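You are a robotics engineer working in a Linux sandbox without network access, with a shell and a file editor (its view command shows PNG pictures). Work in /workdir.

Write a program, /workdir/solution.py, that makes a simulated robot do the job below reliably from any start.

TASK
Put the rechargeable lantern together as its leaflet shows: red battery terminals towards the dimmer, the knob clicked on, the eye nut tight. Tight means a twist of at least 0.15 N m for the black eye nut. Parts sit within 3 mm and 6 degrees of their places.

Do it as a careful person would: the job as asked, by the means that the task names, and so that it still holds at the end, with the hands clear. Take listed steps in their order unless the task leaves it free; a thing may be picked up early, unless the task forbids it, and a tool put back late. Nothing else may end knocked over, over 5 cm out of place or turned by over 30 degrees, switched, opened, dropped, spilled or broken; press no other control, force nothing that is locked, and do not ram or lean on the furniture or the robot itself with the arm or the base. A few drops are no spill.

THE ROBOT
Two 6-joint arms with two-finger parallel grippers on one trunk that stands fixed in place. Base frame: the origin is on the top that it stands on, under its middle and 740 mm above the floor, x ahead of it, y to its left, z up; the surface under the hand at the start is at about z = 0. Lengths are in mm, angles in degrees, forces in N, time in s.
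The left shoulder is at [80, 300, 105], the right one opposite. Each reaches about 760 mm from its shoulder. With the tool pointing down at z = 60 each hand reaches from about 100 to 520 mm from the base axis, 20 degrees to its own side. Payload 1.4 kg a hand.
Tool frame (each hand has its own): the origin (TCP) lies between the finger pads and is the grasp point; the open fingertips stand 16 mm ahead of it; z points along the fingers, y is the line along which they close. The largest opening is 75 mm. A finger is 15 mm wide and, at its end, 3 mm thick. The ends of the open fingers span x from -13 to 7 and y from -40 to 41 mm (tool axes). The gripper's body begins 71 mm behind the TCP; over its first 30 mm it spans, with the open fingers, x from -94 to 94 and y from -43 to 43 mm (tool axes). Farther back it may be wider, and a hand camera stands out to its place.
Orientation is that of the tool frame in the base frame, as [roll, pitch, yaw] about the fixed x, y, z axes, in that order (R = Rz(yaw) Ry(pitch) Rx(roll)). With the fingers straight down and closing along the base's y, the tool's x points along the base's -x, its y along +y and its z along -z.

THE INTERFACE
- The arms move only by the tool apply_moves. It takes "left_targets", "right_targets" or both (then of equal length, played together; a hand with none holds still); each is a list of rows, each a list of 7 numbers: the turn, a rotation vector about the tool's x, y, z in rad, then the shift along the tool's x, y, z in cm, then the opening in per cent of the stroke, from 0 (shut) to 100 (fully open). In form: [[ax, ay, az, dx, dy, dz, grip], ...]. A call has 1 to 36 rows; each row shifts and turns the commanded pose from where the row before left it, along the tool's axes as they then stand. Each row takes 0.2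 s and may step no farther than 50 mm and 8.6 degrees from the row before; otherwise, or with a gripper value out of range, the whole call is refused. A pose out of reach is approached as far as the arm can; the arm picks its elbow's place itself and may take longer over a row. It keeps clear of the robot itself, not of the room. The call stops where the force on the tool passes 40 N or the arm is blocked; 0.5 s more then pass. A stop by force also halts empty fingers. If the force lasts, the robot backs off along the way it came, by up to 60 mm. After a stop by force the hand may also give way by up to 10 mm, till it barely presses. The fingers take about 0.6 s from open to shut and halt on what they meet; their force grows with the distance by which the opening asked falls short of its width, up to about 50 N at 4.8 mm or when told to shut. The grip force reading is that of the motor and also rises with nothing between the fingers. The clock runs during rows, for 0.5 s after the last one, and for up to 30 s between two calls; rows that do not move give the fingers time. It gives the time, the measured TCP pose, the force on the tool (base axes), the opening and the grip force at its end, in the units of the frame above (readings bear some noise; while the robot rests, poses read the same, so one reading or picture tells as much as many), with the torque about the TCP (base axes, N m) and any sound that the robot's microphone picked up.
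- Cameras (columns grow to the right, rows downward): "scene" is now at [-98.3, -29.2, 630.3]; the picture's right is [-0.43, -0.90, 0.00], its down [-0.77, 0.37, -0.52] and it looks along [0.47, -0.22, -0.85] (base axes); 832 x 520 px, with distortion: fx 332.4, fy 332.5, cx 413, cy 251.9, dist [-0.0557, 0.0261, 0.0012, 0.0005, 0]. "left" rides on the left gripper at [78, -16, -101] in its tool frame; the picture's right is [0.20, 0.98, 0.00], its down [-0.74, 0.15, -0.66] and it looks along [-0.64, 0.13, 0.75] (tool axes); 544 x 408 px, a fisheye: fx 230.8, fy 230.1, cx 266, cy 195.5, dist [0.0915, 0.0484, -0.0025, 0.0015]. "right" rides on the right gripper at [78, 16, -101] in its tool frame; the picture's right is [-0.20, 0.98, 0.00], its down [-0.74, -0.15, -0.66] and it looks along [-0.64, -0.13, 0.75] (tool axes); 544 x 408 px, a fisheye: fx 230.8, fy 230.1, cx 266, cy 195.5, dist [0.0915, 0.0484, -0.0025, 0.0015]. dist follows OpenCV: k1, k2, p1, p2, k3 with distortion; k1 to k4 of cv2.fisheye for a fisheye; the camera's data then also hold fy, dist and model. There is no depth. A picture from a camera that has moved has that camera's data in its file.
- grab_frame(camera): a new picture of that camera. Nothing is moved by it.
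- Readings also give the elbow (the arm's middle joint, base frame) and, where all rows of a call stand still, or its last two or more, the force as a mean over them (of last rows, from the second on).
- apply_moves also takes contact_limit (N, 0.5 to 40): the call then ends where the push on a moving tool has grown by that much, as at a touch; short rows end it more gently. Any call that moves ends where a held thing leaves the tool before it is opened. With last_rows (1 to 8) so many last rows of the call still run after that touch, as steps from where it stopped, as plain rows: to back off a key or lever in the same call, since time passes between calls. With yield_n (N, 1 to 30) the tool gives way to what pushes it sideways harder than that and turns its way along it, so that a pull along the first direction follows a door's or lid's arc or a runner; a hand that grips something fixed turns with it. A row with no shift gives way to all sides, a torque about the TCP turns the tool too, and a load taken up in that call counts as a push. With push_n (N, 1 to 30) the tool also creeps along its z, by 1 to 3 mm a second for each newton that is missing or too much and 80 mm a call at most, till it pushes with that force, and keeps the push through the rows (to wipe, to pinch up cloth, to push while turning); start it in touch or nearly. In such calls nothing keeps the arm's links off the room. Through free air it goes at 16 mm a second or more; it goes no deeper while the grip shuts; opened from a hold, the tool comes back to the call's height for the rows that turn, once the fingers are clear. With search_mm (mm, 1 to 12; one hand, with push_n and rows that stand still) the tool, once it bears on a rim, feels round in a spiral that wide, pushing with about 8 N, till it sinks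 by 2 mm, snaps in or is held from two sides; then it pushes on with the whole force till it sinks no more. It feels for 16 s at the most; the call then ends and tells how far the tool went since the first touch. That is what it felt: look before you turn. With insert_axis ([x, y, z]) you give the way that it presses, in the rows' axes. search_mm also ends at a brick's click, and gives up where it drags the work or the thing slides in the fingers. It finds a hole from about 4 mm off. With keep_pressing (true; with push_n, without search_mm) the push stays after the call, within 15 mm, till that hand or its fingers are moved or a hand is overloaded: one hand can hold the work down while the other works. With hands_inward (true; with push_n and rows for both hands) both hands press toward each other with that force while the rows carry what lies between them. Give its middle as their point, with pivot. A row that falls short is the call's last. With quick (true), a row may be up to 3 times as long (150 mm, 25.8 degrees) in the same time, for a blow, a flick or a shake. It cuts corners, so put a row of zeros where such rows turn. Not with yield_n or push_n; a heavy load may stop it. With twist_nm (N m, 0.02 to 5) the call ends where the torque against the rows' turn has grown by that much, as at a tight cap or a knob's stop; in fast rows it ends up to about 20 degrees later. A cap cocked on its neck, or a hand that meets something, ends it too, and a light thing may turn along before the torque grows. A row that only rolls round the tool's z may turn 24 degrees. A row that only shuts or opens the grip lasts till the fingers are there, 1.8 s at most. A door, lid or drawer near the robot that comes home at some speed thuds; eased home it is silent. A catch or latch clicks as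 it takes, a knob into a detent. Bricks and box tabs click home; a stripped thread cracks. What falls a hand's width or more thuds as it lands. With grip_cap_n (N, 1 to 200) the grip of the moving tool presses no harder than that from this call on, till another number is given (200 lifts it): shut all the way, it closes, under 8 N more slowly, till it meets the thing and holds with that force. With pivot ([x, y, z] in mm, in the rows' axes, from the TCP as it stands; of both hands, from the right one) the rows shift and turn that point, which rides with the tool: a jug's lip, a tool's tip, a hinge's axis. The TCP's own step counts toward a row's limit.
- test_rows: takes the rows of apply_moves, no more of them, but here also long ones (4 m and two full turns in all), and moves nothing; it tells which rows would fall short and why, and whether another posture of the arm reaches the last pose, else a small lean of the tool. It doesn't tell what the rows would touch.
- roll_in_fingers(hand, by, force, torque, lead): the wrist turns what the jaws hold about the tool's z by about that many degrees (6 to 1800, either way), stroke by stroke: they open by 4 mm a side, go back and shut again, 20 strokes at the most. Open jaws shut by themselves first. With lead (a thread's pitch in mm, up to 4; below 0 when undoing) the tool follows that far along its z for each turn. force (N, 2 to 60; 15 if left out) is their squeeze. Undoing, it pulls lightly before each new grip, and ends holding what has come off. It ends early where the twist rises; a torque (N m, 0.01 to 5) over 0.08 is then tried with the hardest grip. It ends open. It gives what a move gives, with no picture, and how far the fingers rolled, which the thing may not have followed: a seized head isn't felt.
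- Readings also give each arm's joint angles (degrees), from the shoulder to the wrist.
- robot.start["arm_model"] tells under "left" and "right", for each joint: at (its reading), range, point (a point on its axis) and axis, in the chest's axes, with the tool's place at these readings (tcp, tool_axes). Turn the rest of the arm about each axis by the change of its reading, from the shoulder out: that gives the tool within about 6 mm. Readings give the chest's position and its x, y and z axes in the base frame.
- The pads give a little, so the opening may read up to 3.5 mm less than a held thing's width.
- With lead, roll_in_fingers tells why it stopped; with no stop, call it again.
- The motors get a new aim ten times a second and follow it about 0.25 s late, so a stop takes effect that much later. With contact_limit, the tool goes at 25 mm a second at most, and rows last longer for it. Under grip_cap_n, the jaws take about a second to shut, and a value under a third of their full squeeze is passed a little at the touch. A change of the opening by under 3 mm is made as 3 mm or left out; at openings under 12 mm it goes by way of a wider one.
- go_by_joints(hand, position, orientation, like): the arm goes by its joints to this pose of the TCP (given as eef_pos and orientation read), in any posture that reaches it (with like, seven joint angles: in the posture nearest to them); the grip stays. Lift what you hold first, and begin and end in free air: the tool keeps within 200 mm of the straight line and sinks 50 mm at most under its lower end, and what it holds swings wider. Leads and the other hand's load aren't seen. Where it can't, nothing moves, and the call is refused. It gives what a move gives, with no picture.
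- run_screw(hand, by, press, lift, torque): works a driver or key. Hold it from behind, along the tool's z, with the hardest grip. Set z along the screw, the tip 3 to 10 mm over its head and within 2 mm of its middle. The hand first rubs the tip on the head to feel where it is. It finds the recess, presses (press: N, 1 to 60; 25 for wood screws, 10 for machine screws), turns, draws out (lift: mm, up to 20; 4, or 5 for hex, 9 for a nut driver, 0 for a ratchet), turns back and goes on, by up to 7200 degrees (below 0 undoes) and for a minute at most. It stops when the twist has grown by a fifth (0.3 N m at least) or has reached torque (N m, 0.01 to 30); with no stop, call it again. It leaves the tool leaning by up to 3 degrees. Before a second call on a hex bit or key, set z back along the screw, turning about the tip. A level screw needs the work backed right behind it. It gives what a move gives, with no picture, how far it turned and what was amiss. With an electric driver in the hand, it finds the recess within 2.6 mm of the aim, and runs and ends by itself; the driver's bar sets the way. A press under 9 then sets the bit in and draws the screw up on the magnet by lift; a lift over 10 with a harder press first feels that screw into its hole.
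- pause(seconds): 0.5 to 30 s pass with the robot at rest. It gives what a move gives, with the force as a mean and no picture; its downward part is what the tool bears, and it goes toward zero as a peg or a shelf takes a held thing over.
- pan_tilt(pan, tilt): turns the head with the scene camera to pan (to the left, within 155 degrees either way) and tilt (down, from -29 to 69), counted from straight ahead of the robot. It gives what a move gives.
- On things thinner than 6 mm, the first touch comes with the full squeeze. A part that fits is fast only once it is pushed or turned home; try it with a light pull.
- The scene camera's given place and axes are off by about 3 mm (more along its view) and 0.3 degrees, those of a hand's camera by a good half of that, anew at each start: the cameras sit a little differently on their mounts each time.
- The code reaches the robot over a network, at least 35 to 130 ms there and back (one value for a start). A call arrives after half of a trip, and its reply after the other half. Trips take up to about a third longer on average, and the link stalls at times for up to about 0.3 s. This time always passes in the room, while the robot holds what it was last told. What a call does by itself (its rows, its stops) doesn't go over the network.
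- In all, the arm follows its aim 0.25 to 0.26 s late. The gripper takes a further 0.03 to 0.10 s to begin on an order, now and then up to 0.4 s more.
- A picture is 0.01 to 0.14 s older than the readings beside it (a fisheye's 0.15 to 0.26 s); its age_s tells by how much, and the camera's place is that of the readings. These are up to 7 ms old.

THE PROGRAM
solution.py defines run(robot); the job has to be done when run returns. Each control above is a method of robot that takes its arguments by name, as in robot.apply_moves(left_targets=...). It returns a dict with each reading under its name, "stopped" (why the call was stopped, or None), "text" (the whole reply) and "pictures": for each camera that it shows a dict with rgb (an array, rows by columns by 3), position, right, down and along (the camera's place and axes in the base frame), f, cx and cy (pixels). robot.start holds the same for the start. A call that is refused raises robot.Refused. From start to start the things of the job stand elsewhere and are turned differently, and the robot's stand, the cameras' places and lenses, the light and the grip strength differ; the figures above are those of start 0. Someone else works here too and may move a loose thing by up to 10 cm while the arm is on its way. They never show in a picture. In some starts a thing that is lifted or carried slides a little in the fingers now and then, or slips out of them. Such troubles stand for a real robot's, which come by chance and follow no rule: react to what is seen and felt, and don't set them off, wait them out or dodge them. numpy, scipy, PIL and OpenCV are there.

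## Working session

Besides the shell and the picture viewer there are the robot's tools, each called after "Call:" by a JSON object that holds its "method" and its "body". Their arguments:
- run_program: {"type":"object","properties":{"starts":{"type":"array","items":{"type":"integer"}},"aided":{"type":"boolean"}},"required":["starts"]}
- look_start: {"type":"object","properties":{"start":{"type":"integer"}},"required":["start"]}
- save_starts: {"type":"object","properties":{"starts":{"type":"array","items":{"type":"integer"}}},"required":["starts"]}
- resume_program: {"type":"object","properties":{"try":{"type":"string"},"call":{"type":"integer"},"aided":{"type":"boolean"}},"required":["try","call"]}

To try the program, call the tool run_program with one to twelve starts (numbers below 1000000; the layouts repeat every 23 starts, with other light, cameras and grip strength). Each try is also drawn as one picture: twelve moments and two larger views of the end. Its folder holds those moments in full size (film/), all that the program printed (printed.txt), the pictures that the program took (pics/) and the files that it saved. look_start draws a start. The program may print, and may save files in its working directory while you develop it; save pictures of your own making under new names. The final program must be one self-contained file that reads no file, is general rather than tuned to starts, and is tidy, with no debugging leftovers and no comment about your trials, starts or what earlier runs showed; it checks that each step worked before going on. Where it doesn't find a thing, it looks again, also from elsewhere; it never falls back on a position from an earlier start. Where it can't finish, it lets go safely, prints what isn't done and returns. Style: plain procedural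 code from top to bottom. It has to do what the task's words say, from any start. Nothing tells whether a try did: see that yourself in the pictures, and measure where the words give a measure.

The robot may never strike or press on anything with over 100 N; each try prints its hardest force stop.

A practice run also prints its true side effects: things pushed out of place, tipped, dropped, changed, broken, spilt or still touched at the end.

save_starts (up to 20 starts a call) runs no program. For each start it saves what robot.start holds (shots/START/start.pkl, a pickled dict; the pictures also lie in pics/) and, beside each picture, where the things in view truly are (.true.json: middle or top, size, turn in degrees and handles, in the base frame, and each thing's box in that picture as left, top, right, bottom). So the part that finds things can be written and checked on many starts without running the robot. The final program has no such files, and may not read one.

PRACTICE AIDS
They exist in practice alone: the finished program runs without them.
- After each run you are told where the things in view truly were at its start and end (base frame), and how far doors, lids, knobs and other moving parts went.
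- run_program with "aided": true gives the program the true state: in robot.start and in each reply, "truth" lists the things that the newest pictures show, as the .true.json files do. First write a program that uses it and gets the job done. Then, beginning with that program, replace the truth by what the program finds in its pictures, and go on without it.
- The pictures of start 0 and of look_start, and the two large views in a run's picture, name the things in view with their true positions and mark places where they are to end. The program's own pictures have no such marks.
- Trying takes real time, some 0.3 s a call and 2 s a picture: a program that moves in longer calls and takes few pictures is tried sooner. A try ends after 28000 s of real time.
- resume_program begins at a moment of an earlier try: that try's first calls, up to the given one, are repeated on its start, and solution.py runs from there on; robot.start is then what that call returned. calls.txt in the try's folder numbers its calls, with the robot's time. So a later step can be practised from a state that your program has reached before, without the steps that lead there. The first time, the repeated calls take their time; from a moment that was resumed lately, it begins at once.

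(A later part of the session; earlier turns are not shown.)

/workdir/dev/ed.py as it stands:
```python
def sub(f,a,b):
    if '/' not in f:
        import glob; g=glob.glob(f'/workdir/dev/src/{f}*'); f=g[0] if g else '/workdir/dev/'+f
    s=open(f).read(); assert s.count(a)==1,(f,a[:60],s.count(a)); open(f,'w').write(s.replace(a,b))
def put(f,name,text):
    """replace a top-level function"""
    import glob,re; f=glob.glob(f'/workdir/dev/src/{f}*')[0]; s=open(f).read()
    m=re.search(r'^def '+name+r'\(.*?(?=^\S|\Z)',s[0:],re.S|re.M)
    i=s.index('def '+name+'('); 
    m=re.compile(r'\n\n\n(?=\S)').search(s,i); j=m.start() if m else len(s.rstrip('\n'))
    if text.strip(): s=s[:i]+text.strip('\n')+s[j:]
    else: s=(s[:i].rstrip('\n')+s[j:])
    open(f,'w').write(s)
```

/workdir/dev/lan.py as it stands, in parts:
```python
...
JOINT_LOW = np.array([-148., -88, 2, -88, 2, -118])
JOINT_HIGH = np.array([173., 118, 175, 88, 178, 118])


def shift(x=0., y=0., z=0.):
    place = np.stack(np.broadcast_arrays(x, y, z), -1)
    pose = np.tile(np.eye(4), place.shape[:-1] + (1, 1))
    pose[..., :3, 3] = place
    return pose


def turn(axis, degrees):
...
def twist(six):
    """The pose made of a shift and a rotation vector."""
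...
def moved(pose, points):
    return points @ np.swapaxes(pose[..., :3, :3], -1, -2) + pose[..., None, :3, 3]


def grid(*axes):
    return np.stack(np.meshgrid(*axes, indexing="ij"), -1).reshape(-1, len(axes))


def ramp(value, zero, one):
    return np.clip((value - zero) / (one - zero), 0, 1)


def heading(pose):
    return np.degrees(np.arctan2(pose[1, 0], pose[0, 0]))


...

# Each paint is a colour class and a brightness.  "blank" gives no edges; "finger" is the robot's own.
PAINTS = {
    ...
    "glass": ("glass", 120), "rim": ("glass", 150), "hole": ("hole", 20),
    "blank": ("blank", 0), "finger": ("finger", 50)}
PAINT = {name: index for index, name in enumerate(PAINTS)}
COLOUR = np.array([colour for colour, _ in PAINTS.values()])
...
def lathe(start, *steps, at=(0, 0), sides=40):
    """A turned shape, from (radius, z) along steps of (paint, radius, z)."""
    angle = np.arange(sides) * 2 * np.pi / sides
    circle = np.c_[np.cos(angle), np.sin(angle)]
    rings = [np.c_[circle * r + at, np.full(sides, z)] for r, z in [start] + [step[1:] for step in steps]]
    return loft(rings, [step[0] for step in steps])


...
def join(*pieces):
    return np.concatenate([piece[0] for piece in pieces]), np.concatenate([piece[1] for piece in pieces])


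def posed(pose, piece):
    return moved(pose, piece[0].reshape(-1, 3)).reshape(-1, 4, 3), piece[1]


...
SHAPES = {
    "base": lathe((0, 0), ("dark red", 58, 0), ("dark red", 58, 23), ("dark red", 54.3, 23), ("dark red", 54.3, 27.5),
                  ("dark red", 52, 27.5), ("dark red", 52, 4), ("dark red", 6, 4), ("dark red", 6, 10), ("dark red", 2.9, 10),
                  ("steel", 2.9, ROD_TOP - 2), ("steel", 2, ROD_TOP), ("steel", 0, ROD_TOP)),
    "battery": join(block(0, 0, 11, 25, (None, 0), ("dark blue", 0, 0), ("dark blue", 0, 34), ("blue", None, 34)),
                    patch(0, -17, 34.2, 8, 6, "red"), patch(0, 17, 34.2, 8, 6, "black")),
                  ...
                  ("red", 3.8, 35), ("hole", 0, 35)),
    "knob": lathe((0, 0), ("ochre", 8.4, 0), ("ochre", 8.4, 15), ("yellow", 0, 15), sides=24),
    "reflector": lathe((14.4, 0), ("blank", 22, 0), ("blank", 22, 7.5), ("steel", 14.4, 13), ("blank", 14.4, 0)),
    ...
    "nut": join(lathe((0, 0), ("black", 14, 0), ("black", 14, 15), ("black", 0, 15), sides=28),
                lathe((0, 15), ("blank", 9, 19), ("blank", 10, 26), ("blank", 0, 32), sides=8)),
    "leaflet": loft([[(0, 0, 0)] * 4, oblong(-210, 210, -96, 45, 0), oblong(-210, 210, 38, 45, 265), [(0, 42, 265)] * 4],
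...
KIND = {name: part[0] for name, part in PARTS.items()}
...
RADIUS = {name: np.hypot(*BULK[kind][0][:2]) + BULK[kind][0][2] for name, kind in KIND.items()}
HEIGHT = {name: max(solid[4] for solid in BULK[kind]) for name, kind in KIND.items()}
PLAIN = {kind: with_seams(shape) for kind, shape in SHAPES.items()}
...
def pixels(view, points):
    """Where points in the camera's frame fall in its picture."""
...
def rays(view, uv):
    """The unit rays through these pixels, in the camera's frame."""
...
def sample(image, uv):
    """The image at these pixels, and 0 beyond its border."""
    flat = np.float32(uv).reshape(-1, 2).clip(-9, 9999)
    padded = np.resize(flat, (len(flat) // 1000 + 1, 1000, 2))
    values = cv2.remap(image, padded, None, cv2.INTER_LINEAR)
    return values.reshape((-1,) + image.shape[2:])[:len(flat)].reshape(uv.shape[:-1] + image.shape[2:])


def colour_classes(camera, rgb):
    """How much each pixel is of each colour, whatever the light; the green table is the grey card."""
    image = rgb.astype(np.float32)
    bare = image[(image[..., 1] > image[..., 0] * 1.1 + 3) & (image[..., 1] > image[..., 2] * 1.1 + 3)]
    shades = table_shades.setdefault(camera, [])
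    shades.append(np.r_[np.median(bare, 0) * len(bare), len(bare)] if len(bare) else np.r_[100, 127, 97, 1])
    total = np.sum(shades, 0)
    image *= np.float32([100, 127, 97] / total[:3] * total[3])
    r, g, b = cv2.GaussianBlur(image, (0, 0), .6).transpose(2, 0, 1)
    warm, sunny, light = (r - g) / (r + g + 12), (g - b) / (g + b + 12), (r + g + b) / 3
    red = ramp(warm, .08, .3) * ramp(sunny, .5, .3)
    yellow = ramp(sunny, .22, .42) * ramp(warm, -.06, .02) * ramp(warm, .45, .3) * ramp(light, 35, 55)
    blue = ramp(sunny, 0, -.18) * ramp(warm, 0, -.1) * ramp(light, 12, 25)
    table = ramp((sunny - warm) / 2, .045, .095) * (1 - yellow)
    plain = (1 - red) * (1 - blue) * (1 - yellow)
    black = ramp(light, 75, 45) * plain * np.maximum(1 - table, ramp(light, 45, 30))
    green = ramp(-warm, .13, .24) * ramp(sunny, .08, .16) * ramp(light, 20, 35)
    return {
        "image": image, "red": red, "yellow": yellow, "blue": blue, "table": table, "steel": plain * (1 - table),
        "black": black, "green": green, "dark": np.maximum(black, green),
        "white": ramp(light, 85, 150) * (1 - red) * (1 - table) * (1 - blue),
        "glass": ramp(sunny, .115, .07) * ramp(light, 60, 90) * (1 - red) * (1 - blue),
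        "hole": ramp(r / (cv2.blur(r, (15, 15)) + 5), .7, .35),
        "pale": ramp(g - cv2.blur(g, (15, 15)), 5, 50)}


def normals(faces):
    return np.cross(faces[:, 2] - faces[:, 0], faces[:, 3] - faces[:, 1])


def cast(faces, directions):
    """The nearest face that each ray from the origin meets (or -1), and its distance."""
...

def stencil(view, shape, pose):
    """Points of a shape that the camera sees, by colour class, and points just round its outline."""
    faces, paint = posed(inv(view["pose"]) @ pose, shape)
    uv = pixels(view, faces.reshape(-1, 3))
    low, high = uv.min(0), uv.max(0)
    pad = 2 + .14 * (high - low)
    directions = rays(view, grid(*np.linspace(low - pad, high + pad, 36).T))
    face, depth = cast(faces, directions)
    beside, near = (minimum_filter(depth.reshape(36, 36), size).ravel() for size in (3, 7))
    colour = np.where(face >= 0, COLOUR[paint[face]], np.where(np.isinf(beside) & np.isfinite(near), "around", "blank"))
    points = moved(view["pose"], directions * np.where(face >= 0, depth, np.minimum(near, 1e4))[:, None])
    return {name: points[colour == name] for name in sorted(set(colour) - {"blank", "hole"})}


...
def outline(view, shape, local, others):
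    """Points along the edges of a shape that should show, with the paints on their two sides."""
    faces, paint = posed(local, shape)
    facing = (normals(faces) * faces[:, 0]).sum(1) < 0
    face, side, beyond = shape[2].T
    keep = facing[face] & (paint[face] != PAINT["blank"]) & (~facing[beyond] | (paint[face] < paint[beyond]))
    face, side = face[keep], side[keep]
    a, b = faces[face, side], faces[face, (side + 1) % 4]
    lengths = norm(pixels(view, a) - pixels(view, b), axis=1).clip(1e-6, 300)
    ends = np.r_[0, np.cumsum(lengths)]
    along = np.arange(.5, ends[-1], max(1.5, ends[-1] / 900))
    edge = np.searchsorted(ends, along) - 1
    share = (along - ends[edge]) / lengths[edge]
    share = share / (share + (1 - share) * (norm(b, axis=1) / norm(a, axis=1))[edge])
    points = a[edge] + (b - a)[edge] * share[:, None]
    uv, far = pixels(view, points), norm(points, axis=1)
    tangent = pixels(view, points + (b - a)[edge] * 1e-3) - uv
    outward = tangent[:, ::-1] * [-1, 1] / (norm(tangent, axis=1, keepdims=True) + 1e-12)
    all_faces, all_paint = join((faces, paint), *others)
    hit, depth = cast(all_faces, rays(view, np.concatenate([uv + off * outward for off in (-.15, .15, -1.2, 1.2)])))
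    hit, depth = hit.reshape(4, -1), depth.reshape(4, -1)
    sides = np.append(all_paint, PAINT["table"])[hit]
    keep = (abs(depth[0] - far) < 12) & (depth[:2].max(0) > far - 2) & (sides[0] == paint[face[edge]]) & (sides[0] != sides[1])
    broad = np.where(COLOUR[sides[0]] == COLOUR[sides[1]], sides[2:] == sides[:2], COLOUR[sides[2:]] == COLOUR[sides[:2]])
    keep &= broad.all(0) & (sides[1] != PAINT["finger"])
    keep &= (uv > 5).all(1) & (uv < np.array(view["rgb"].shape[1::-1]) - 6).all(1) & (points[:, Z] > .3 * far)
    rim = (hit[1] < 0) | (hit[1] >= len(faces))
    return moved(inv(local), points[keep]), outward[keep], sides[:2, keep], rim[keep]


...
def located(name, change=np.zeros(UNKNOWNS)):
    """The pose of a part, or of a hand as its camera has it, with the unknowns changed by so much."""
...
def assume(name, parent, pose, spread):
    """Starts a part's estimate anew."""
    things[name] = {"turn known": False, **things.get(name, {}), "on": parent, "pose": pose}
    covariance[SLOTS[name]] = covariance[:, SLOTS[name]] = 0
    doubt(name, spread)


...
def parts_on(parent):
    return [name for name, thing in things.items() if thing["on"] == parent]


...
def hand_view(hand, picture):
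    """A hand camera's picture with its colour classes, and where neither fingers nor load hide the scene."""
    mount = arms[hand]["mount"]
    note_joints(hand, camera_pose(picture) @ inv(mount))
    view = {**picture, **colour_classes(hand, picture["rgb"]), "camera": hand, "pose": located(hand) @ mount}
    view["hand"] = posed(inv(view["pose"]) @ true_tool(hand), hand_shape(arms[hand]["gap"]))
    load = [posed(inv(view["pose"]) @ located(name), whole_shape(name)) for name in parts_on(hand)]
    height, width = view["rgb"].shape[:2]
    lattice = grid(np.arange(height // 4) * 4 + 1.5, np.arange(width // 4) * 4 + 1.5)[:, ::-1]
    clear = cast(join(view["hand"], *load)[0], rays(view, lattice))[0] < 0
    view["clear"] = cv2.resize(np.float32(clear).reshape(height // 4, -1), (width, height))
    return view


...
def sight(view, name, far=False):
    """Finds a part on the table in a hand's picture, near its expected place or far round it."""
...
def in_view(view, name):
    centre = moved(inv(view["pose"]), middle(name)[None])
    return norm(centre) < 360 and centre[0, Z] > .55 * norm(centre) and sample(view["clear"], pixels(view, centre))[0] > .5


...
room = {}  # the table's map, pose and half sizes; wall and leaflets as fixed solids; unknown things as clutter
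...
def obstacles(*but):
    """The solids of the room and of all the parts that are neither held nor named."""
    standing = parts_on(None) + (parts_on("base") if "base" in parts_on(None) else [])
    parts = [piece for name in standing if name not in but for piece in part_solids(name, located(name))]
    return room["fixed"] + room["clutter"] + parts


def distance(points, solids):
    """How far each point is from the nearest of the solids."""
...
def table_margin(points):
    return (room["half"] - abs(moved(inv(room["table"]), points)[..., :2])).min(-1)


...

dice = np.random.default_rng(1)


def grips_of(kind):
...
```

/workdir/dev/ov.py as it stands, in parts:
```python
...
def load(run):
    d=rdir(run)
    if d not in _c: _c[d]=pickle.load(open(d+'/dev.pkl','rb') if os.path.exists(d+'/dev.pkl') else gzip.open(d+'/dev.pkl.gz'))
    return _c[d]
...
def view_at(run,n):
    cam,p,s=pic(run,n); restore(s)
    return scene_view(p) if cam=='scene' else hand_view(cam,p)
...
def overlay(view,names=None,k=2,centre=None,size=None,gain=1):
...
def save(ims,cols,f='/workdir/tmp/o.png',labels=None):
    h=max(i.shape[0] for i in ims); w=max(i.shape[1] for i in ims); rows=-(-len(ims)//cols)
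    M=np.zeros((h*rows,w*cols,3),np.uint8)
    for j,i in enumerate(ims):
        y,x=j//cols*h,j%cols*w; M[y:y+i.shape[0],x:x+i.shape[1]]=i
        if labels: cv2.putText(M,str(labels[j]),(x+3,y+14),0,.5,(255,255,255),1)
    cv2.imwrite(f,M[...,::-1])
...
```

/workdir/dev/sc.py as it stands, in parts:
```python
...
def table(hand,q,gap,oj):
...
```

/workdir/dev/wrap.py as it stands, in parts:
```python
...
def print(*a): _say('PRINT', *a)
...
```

View /workdir/tmp/o.png

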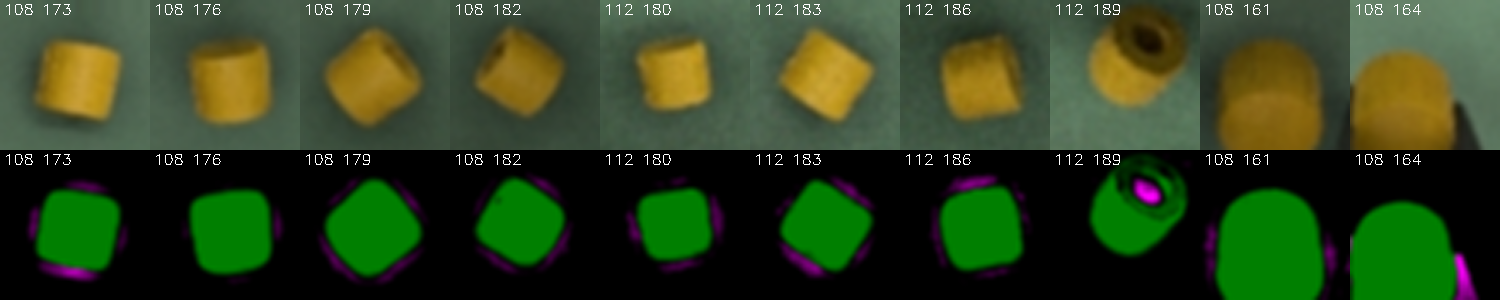

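```bash
cd /workdir/dev; cat build.py; python3 - <<'E'
from ed import *
sub('20','''# Each paint is a colour class and a brightness.  "blank" gives no edges; "finger" is the robot's own.''','''# Each paint is a colour class and a brightness.  "blank" gives no edges, "eye" is the room that
# the nut's eye may take up, and "finger" is the robot's own.''')
sub('20','''"blank": ("blank", 0), "finger"''','''"blank": ("blank", 0), "eye": ("blank", 0), "finger"''')
sub('20','''lathe((0, 15), ("blank", 9, 19), ("blank", 10, 26), ("blank", 0, 32), sides=8)''','''lathe((0, 15), ("eye", 9, 19), ("eye", 10, 26), ("eye", 0, 32), sides=8)''')
sub('20','''"knob": lathe((0, 0), ("ochre", 8.4, 0),''','''"knob": lathe((0, 0), ("hole", 3.2, 0), ("ochre", 8.4, 0),''')
sub('30','''(paint[face] != PAINT["blank"])''','''(COLOUR[paint[face]] != "blank")''')
sub('30','''    red = ramp(warm, .08, .3) * ramp(sunny, .5, .3)
''','''    blue = ramp(sunny, 0, -.18) * ramp(warm + 4 * sunny, 0, -.1) * ramp(light, 12, 25)
    red = ramp(warm, .08, .3) * ramp(sunny, .5, .3) * (1 - blue)
''')
sub('30','''    blue = ramp(sunny, 0, -.18) * ramp(warm, 0, -.1) * ramp(light, 12, 25)
''','')
sub('30','''def stencil(view''','''def render(view, faces):
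    """A coarse cast for the whole picture: for each pixel the face that shows (or -1), and its distance."""
    height, width = view["rgb"].shape[:2]
    lattice = grid(np.arange(1.5, height + 1, 4), np.arange(1.5, width + 1, 4))[:, ::-1]
    coarse = np.reshape(cast(faces, rays(view, lattice)), (2, (height + 3) // 4, -1))
    face, depth = coarse.repeat(4, 1).repeat(4, 2)[:, :height, :width]
    return np.int32(face), np.float32(depth.clip(0, 1e4))


def stencil(view''')
sub('40','''    height, width = view["rgb"].shape[:2]
    lattice = grid(np.arange(height // 4) * 4 + 1.5, np.arange(width // 4) * 4 + 1.5)[:, ::-1]
    clear = cast(join(view["hand"], *load)[0], rays(view, lattice))[0] < 0
    view["clear"] = cv2.resize(np.float32(clear).reshape(height // 4, -1), (width, height))
''','''    view["clear"] = cv2.blur(np.float32(render(view, join(view["hand"], *load)[0])[0] < 0), (5, 5))
''')
sub('60','''
dice = np.random.default_rng(1)
''','')
sub('10','''JOINT_HIGH = np.array([173., 118, 175, 88, 178, 118])
''','''JOINT_HIGH = np.array([173., 118, 175, 88, 178, 118])

dice = np.random.default_rng(1)
''')
open('src/52_fallen.py','w').write('''# ---------------------------------------------------------------- parts that have fallen

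# The ways that a kind can lie on the table other than upright, as turns about its x and y.
FALLS = {"battery": [(0, 90), (0, -90), (90, 0), (-90, 0), (180, 0)], "dimmer": [(90, 0), (-90, 0), (0, 90), (0, -90)],
         "knob": [(0, 90), (0, 180)], "column": [(0, 90)], "globe": [(0, 90)], "nut": [(0, 90), (0, 128)],
         "hood": [(0, 180)], "deck": [(0, 180)]}
BRIGHT = ("red", "blue", "yellow", "table")  # the colour classes that no other one is taken for

fallen = set()  # the parts that may lie in any pose at all


def grounded(name, poses):
    """These poses, raised or lowered until the part just touches the table."""
    faces, paint = SHAPES[KIND[name]]
    return shift(z=-moved(poses, faces[paint != PAINT["eye"], 0])[..., Z].min(-1)) @ poses


def rests(name):
    """The poses in which a part lies still on the table with its middle over the origin, upright first."""
    about_x, about_y = np.transpose([(0, 0)] + FALLS.get(KIND[name], []))
    return grounded(name, turn(X, about_x) @ turn(Y, about_y) @ shift(z=-HEIGHT[name] / 2))


def strewn(name, count):
    """Points all over a part, their normals scaled to add up to its outline, and their paints."""
    faces, paint = SHAPES[KIND[name]]
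    areas = norm(normals(faces), axis=1) / 2 * (paint != PAINT["blank"])
    face = np.searchsorted(np.cumsum(areas), (np.arange(count) + .5) / count * areas.sum())
    a, b, c, d = faces[face].transpose(1, 0, 2)
    u, v = np.outer([.7549, .5698], np.arange(count))[..., None] % 1
    near, far = a + u * (b - a), d + u * (c - d)
    normal = np.cross((1 - v) * (b - a) + v * (c - d), far - near) * 4 / count / areas[face, None]
    return near + v * (far - near), normal, paint[face]


def weigh_pixels(view, name):
    """Adds to a view how much each pixel speaks for or against each paint, given the other parts; and how far those are."""
    others = [posed(inv(view["pose"]) @ located(part), PLAIN[KIND[part]]) for part in things if part != name]
    faces, paint = join(view["hand"], *others)
    face, view["depth"] = render(view, faces)
    known = np.append(paint, PAINT["table"])[face]
    shiny = view["steel"] * (1 - view["black"])
    # Black and green take on the red of the base, and the column has yellow dots.
    shown = {**view, "steel": np.maximum(shiny, .35 * view["steel"]), "green": np.maximum(view["green"], .4 * view["table"]),
             "black": np.maximum(view["black"], .3 * view["red"] * ramp(view["image"].mean(2), 50, 35)),
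             "white": np.maximum(view["white"], view["yellow"]), "hole": 3 * view["hole"], "blank": .33 + .67 * shiny}
    view["votes"] = {}
    for own in set(SHAPES[KIND[name]][1]):
        alike = (COLOUR == COLOUR[own]) | ~np.isin(COLOUR, BRIGHT) & (COLOUR[own] not in BRIGHT)
        explained = cv2.dilate(np.float32(alike[known]), np.ones((3, 3)))
        view["votes"][own] = np.minimum((shown[COLOUR[own]] - .35) / .65, 9 * (1 - explained)) * view["clear"]


def agreement(views, surface, poses, place):
    """How well a part at each of these poses near a place covers what the pictures show of it, up to about 1."""
    points, normal, paint = surface
    total = 0
    for view in views:
        local = inv(view["pose"]) @ poses
        at = moved(local, points)
        far, uv = norm(at, axis=-1), pixels(view, at)
        share = (normal @ np.swapaxes(local[:, :3, :3], 1, 2) * -at).sum(2).clip(0) / far ** 3
        share *= norm(place - view["pose"][:3, 3]) ** 2 * (far < sample(view["depth"], uv) + 4)
        for own in set(paint):
            total = total + (sample(view["votes"][own], uv[:, paint == own]) * share[:, paint == own]).sum(1)
    return total / len(views)


def likeliest_place(views, name, near):
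    """The place where all the pictures have a patch of a part's colours."""
    line = np.arange(-130, 131, 5)
    places = near * [1, 1, 0] + grid(line, line, np.arange(8, 175, 8))
    places = places[(table_margin(places) > 0) & (distance(places, room["fixed"]) > 0)]
    places = places[(places[:, Z] < HEIGHT[name] / 2 + 20) | (distance(places, obstacles(name)) < HEIGHT[name] / 2 + 15)]
    strength = 0
    for view in views:
        size = min(RADIUS[name], 25) * view["f"] / norm(near - view["pose"][:3, 3]) / 2
        patch = np.max([votes for own, votes in view["votes"].items() if COLOUR[own] not in ("hole", "blank")], 0).clip(0, 1)
        patch = cv2.GaussianBlur(patch, (0, 0), size) - cv2.GaussianBlur(patch, (0, 0), 4 * size)
        strength = strength + sample(patch, pixels(view, moved(inv(view["pose"]), places))).clip(0) ** .7
    return places[strength.argmax()]


def climb(views, name, place, poses, spread):
    """Improves on these poses by random steps of shrinking spread, dropping the worse ones; returns the best and its agreement."""
    surface = strewn(name, 300)
    for scale in np.geomspace(1, .08, 16):
        centres = shift(*moved(poses, np.array([[0, 0, HEIGHT[name] / 2]]))[:, 0].T)
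        steps = dice.normal(size=(max(8, 300 // len(poses)), len(poses), 6)) * spread * scale
        steps[0] = 0
        tried = centres @ twist(steps) @ inv(centres) @ poses
        scores = agreement(views, surface, tried.reshape(-1, 4, 4), place).reshape(len(steps), -1)
        scores -= (grounded(name, tried) - tried)[..., Z, 3].clip(3) / 50
        better = np.argsort(-scores.max(0))[:max(2, len(poses) * 3 // 4)]
        poses = tried[scores.argmax(0)[better], better]
    centre = shift(z=HEIGHT[name] / 2)
    twins = poses[0] @ centre @ np.array([np.eye(4), turn(X, 180), turn(Y, 180), turn(Z, 180)]) @ inv(centre)
    twins = twins[(twins[:, Z, Z] > -.3) | (KIND[name] in ("battery", "knob")) | (twins[:, Z, Z] == poses[0, Z, Z])]
    scores = agreement(views, strewn(name, 4000), twins, place)
    return scores.max(), twins[scores.argmax()]


def lie_of(views, name, near):
    """How a part lies near a place, as (agreement, pose): still on the table, unless it leans on something."""
    place = likeliest_place(views, name, near)
    lies = [climb(views, name, place, shift(*place[:2]) @ turn(Z, np.arange(0, 360, 15)) @ rest, [6, 6, 1, 0, 0, 12]) for rest in rests(name)]
    lies = [(score, grounded(name, pose)) for score, pose in lies]
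    if distance(place, obstacles(name)) < np.hypot(RADIUS[name], HEIGHT[name] / 2):
        tumbled = twist(np.c_[np.tile(place, (200, 1)), Rotation.random(200, 1).as_rotvec(degrees=True)]) @ shift(z=-HEIGHT[name] / 2)
        score, pose = climb(views, name, place, tumbled, [5, 5, 5, 15, 15, 15])
        lies.append((.92 * score, pose))
    return max(lies, key=lambda lie: lie[0])
''')
E
python3 build.py; cat > t5.py <<'E'
from ov import *
S=pickle.load(open('/workdir/tmp/fallen.pkl','rb')); ims=[];lab=[]
for s in sorted(S,key=lambda s:KIND[s['name']]):
    name=s['name']
    if len(sys.argv)>1 and KIND[name] not in sys.argv[1:]: continue
    views=[]; t0=time.time()
    for n in s['shots']:
        v=view_at(s['run'],n)
        for part in sorted(parts_on(None),key=lambda p:-RADIUS[p]):
            if in_view(v,part): sight(v,part)
        weigh_pixels(v,name); views.append(v)
    room['clutter']=[c for c in room['clutter'] if norm(np.array(c[:2])-s['centre'][:2])>1]
    sc,pose=lie_of(views,name,s['where'])
    c=moved(pose,np.array([[0,0,HEIGHT[name]/2]]))[0]
    print(s['run'][3:],name,f"{sc:.2f}",(c-s['centre']).round(),f"tilt {np.degrees(np.arccos(pose[2,2].clip(-1,1))):.0f}/{s['tilt']:.0f} yaw {heading(pose):.0f}/{s['yaw']:.0f} {time.time()-t0:.0f}s")
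    if s['tilt']>5 or s['z'][0]>1 or pose[2,2]<.99:
        assume(name,None,pose,np.ones(6)); sz=int(np.clip(3.2*max(RADIUS[name],HEIGHT[name]/2)*1.3+25,60,200))
        for v in views[:2]: ims.append(cv2.resize(overlay(v,[name],3,name,sz),(150,150),interpolation=cv2.INTER_AREA)); lab.append(s['run'][3:])
save(ims,10,labels=lab)
E
python3 t5.py
```

```text
import glob,sys
src='\n\n'.join(open(f).read() for f in sorted(glob.glob('/workdir/dev/src/*.py')))
open('/workdir/dev/lan.py','w').write(src)
if len(sys.argv)>1:
    extra=''.join('\n\n'+open('/workdir/dev/'+f).read() for f in sys.argv[1:] if f!='final')
    open('/workdir/solution.py','w').write(src+extra)
47 first battery 0.56 [-2. -4. -1.] tilt 41/42 yaw -117/-119 4s
47 second battery 0.36 [-11.  -7.   1.] tilt 0/0 yaw 55/60 3s
104 first battery 0.42 [-7. -2.  0.] tilt 0/0 yaw 62/64 3s
104 second battery 0.41 [-6. -1. -1.] tilt 62/62 yaw -130/-126 4s
108 first battery 0.73 [ -3.  -6. -14.] tilt 90/90 yaw -24/180 4s
108 second battery 0.33 [-12.  -7.   0.] tilt 0/0 yaw 76/80 3s
112 first battery 0.33 [ 1. -4.  0.] tilt 0/0 yaw -116/-113 3s
47 column 0.87 [-11.  -8.   0.] tilt 90/90 yaw 2/93 1s
108 column 0.79 [ 2. -2.  0.] tilt 90/90 yaw -167/-77 1s
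112 column 0.88 [ 6. -1.  1.] tilt 90/90 yaw 112/-157 1s
47 deck 1.23 [ 1. -1. -1.] tilt 0/0 yaw 11/-35 1s
104 deck 1.30 [-7.  2. -1.] tilt 0/0 yaw 45/-46 1s
108 deck 1.11 [ 6. -6. -1.] tilt 0/0 yaw 154/88 1s
112 deck 1.19 [ 1.  5. -1.] tilt 0/0 yaw -120/174 1s
47 dimmer 0.51 [-8. -5.  0.] tilt 90/90 yaw -178/-177 2s
108 dimmer 0.75 [-8. -7.  0.] tilt 90/90 yaw 56/-125 2s
112 dimmer 0.14 [ 3.  1. -4.] tilt 0/0 yaw 18/14 4s
47 globe 1.07 [66. 39. 27.] tilt 52/0 yaw 140/-103 2s
104 globe 0.33 [-8. -7.  0.] tilt 0/0 yaw -23/128 1s
108 globe 0.13 [ -6. -10.   0.] tilt 0/0 yaw -135/168 1s
112 globe 0.29 [6. 2. 0.] tilt 0/0 yaw -107/111 1s
47 hood 1.26 [ -9. -12.  -0.] tilt 0/0 yaw -138/-34 1s
104 hood 1.17 [-7.  1. -1.] tilt 0/0 yaw 141/-22 1s
108 hood 1.44 [-60. -27.  -0.] tilt 0/0 yaw 1/149 1s
112 hood 1.47 [ 2.  2. -0.] tilt 0/0 yaw -152/129 1s
108 knob 0.85 [  9. -10.   0.] tilt 90/90 yaw -170/98 2s
112 knob 0.69 [-23.  12.   0.] tilt 90/88 yaw 113/-101 2s
47 nut 0.65 [-18.  -8.   1.] tilt 128/129 yaw -1/-88 1s
104 nut 0.48 [-7. -1. -0.] tilt 90/90 yaw -101/-9 2s
108 nut 0.69 [-2. -7.  1.] tilt 128/127 yaw 165/69 2s
112 nut 0.44 [5. 1. 1.] tilt 0/0 yaw -36/-10 2s
47 reflector 2.77 [-7. -7. -1.] tilt 0/0 yaw 139/-107 1s
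104 reflector 2.62 [-8. -3. -1.] tilt 0/0 yaw 129/166 1s
108 reflector 2.55 [-5. -6. -0.] tilt 0/0 yaw -41/27 1s
112 reflector 2.72 [ 2.  1. -0.] tilt 0/0 yaw 143/25 1s
```

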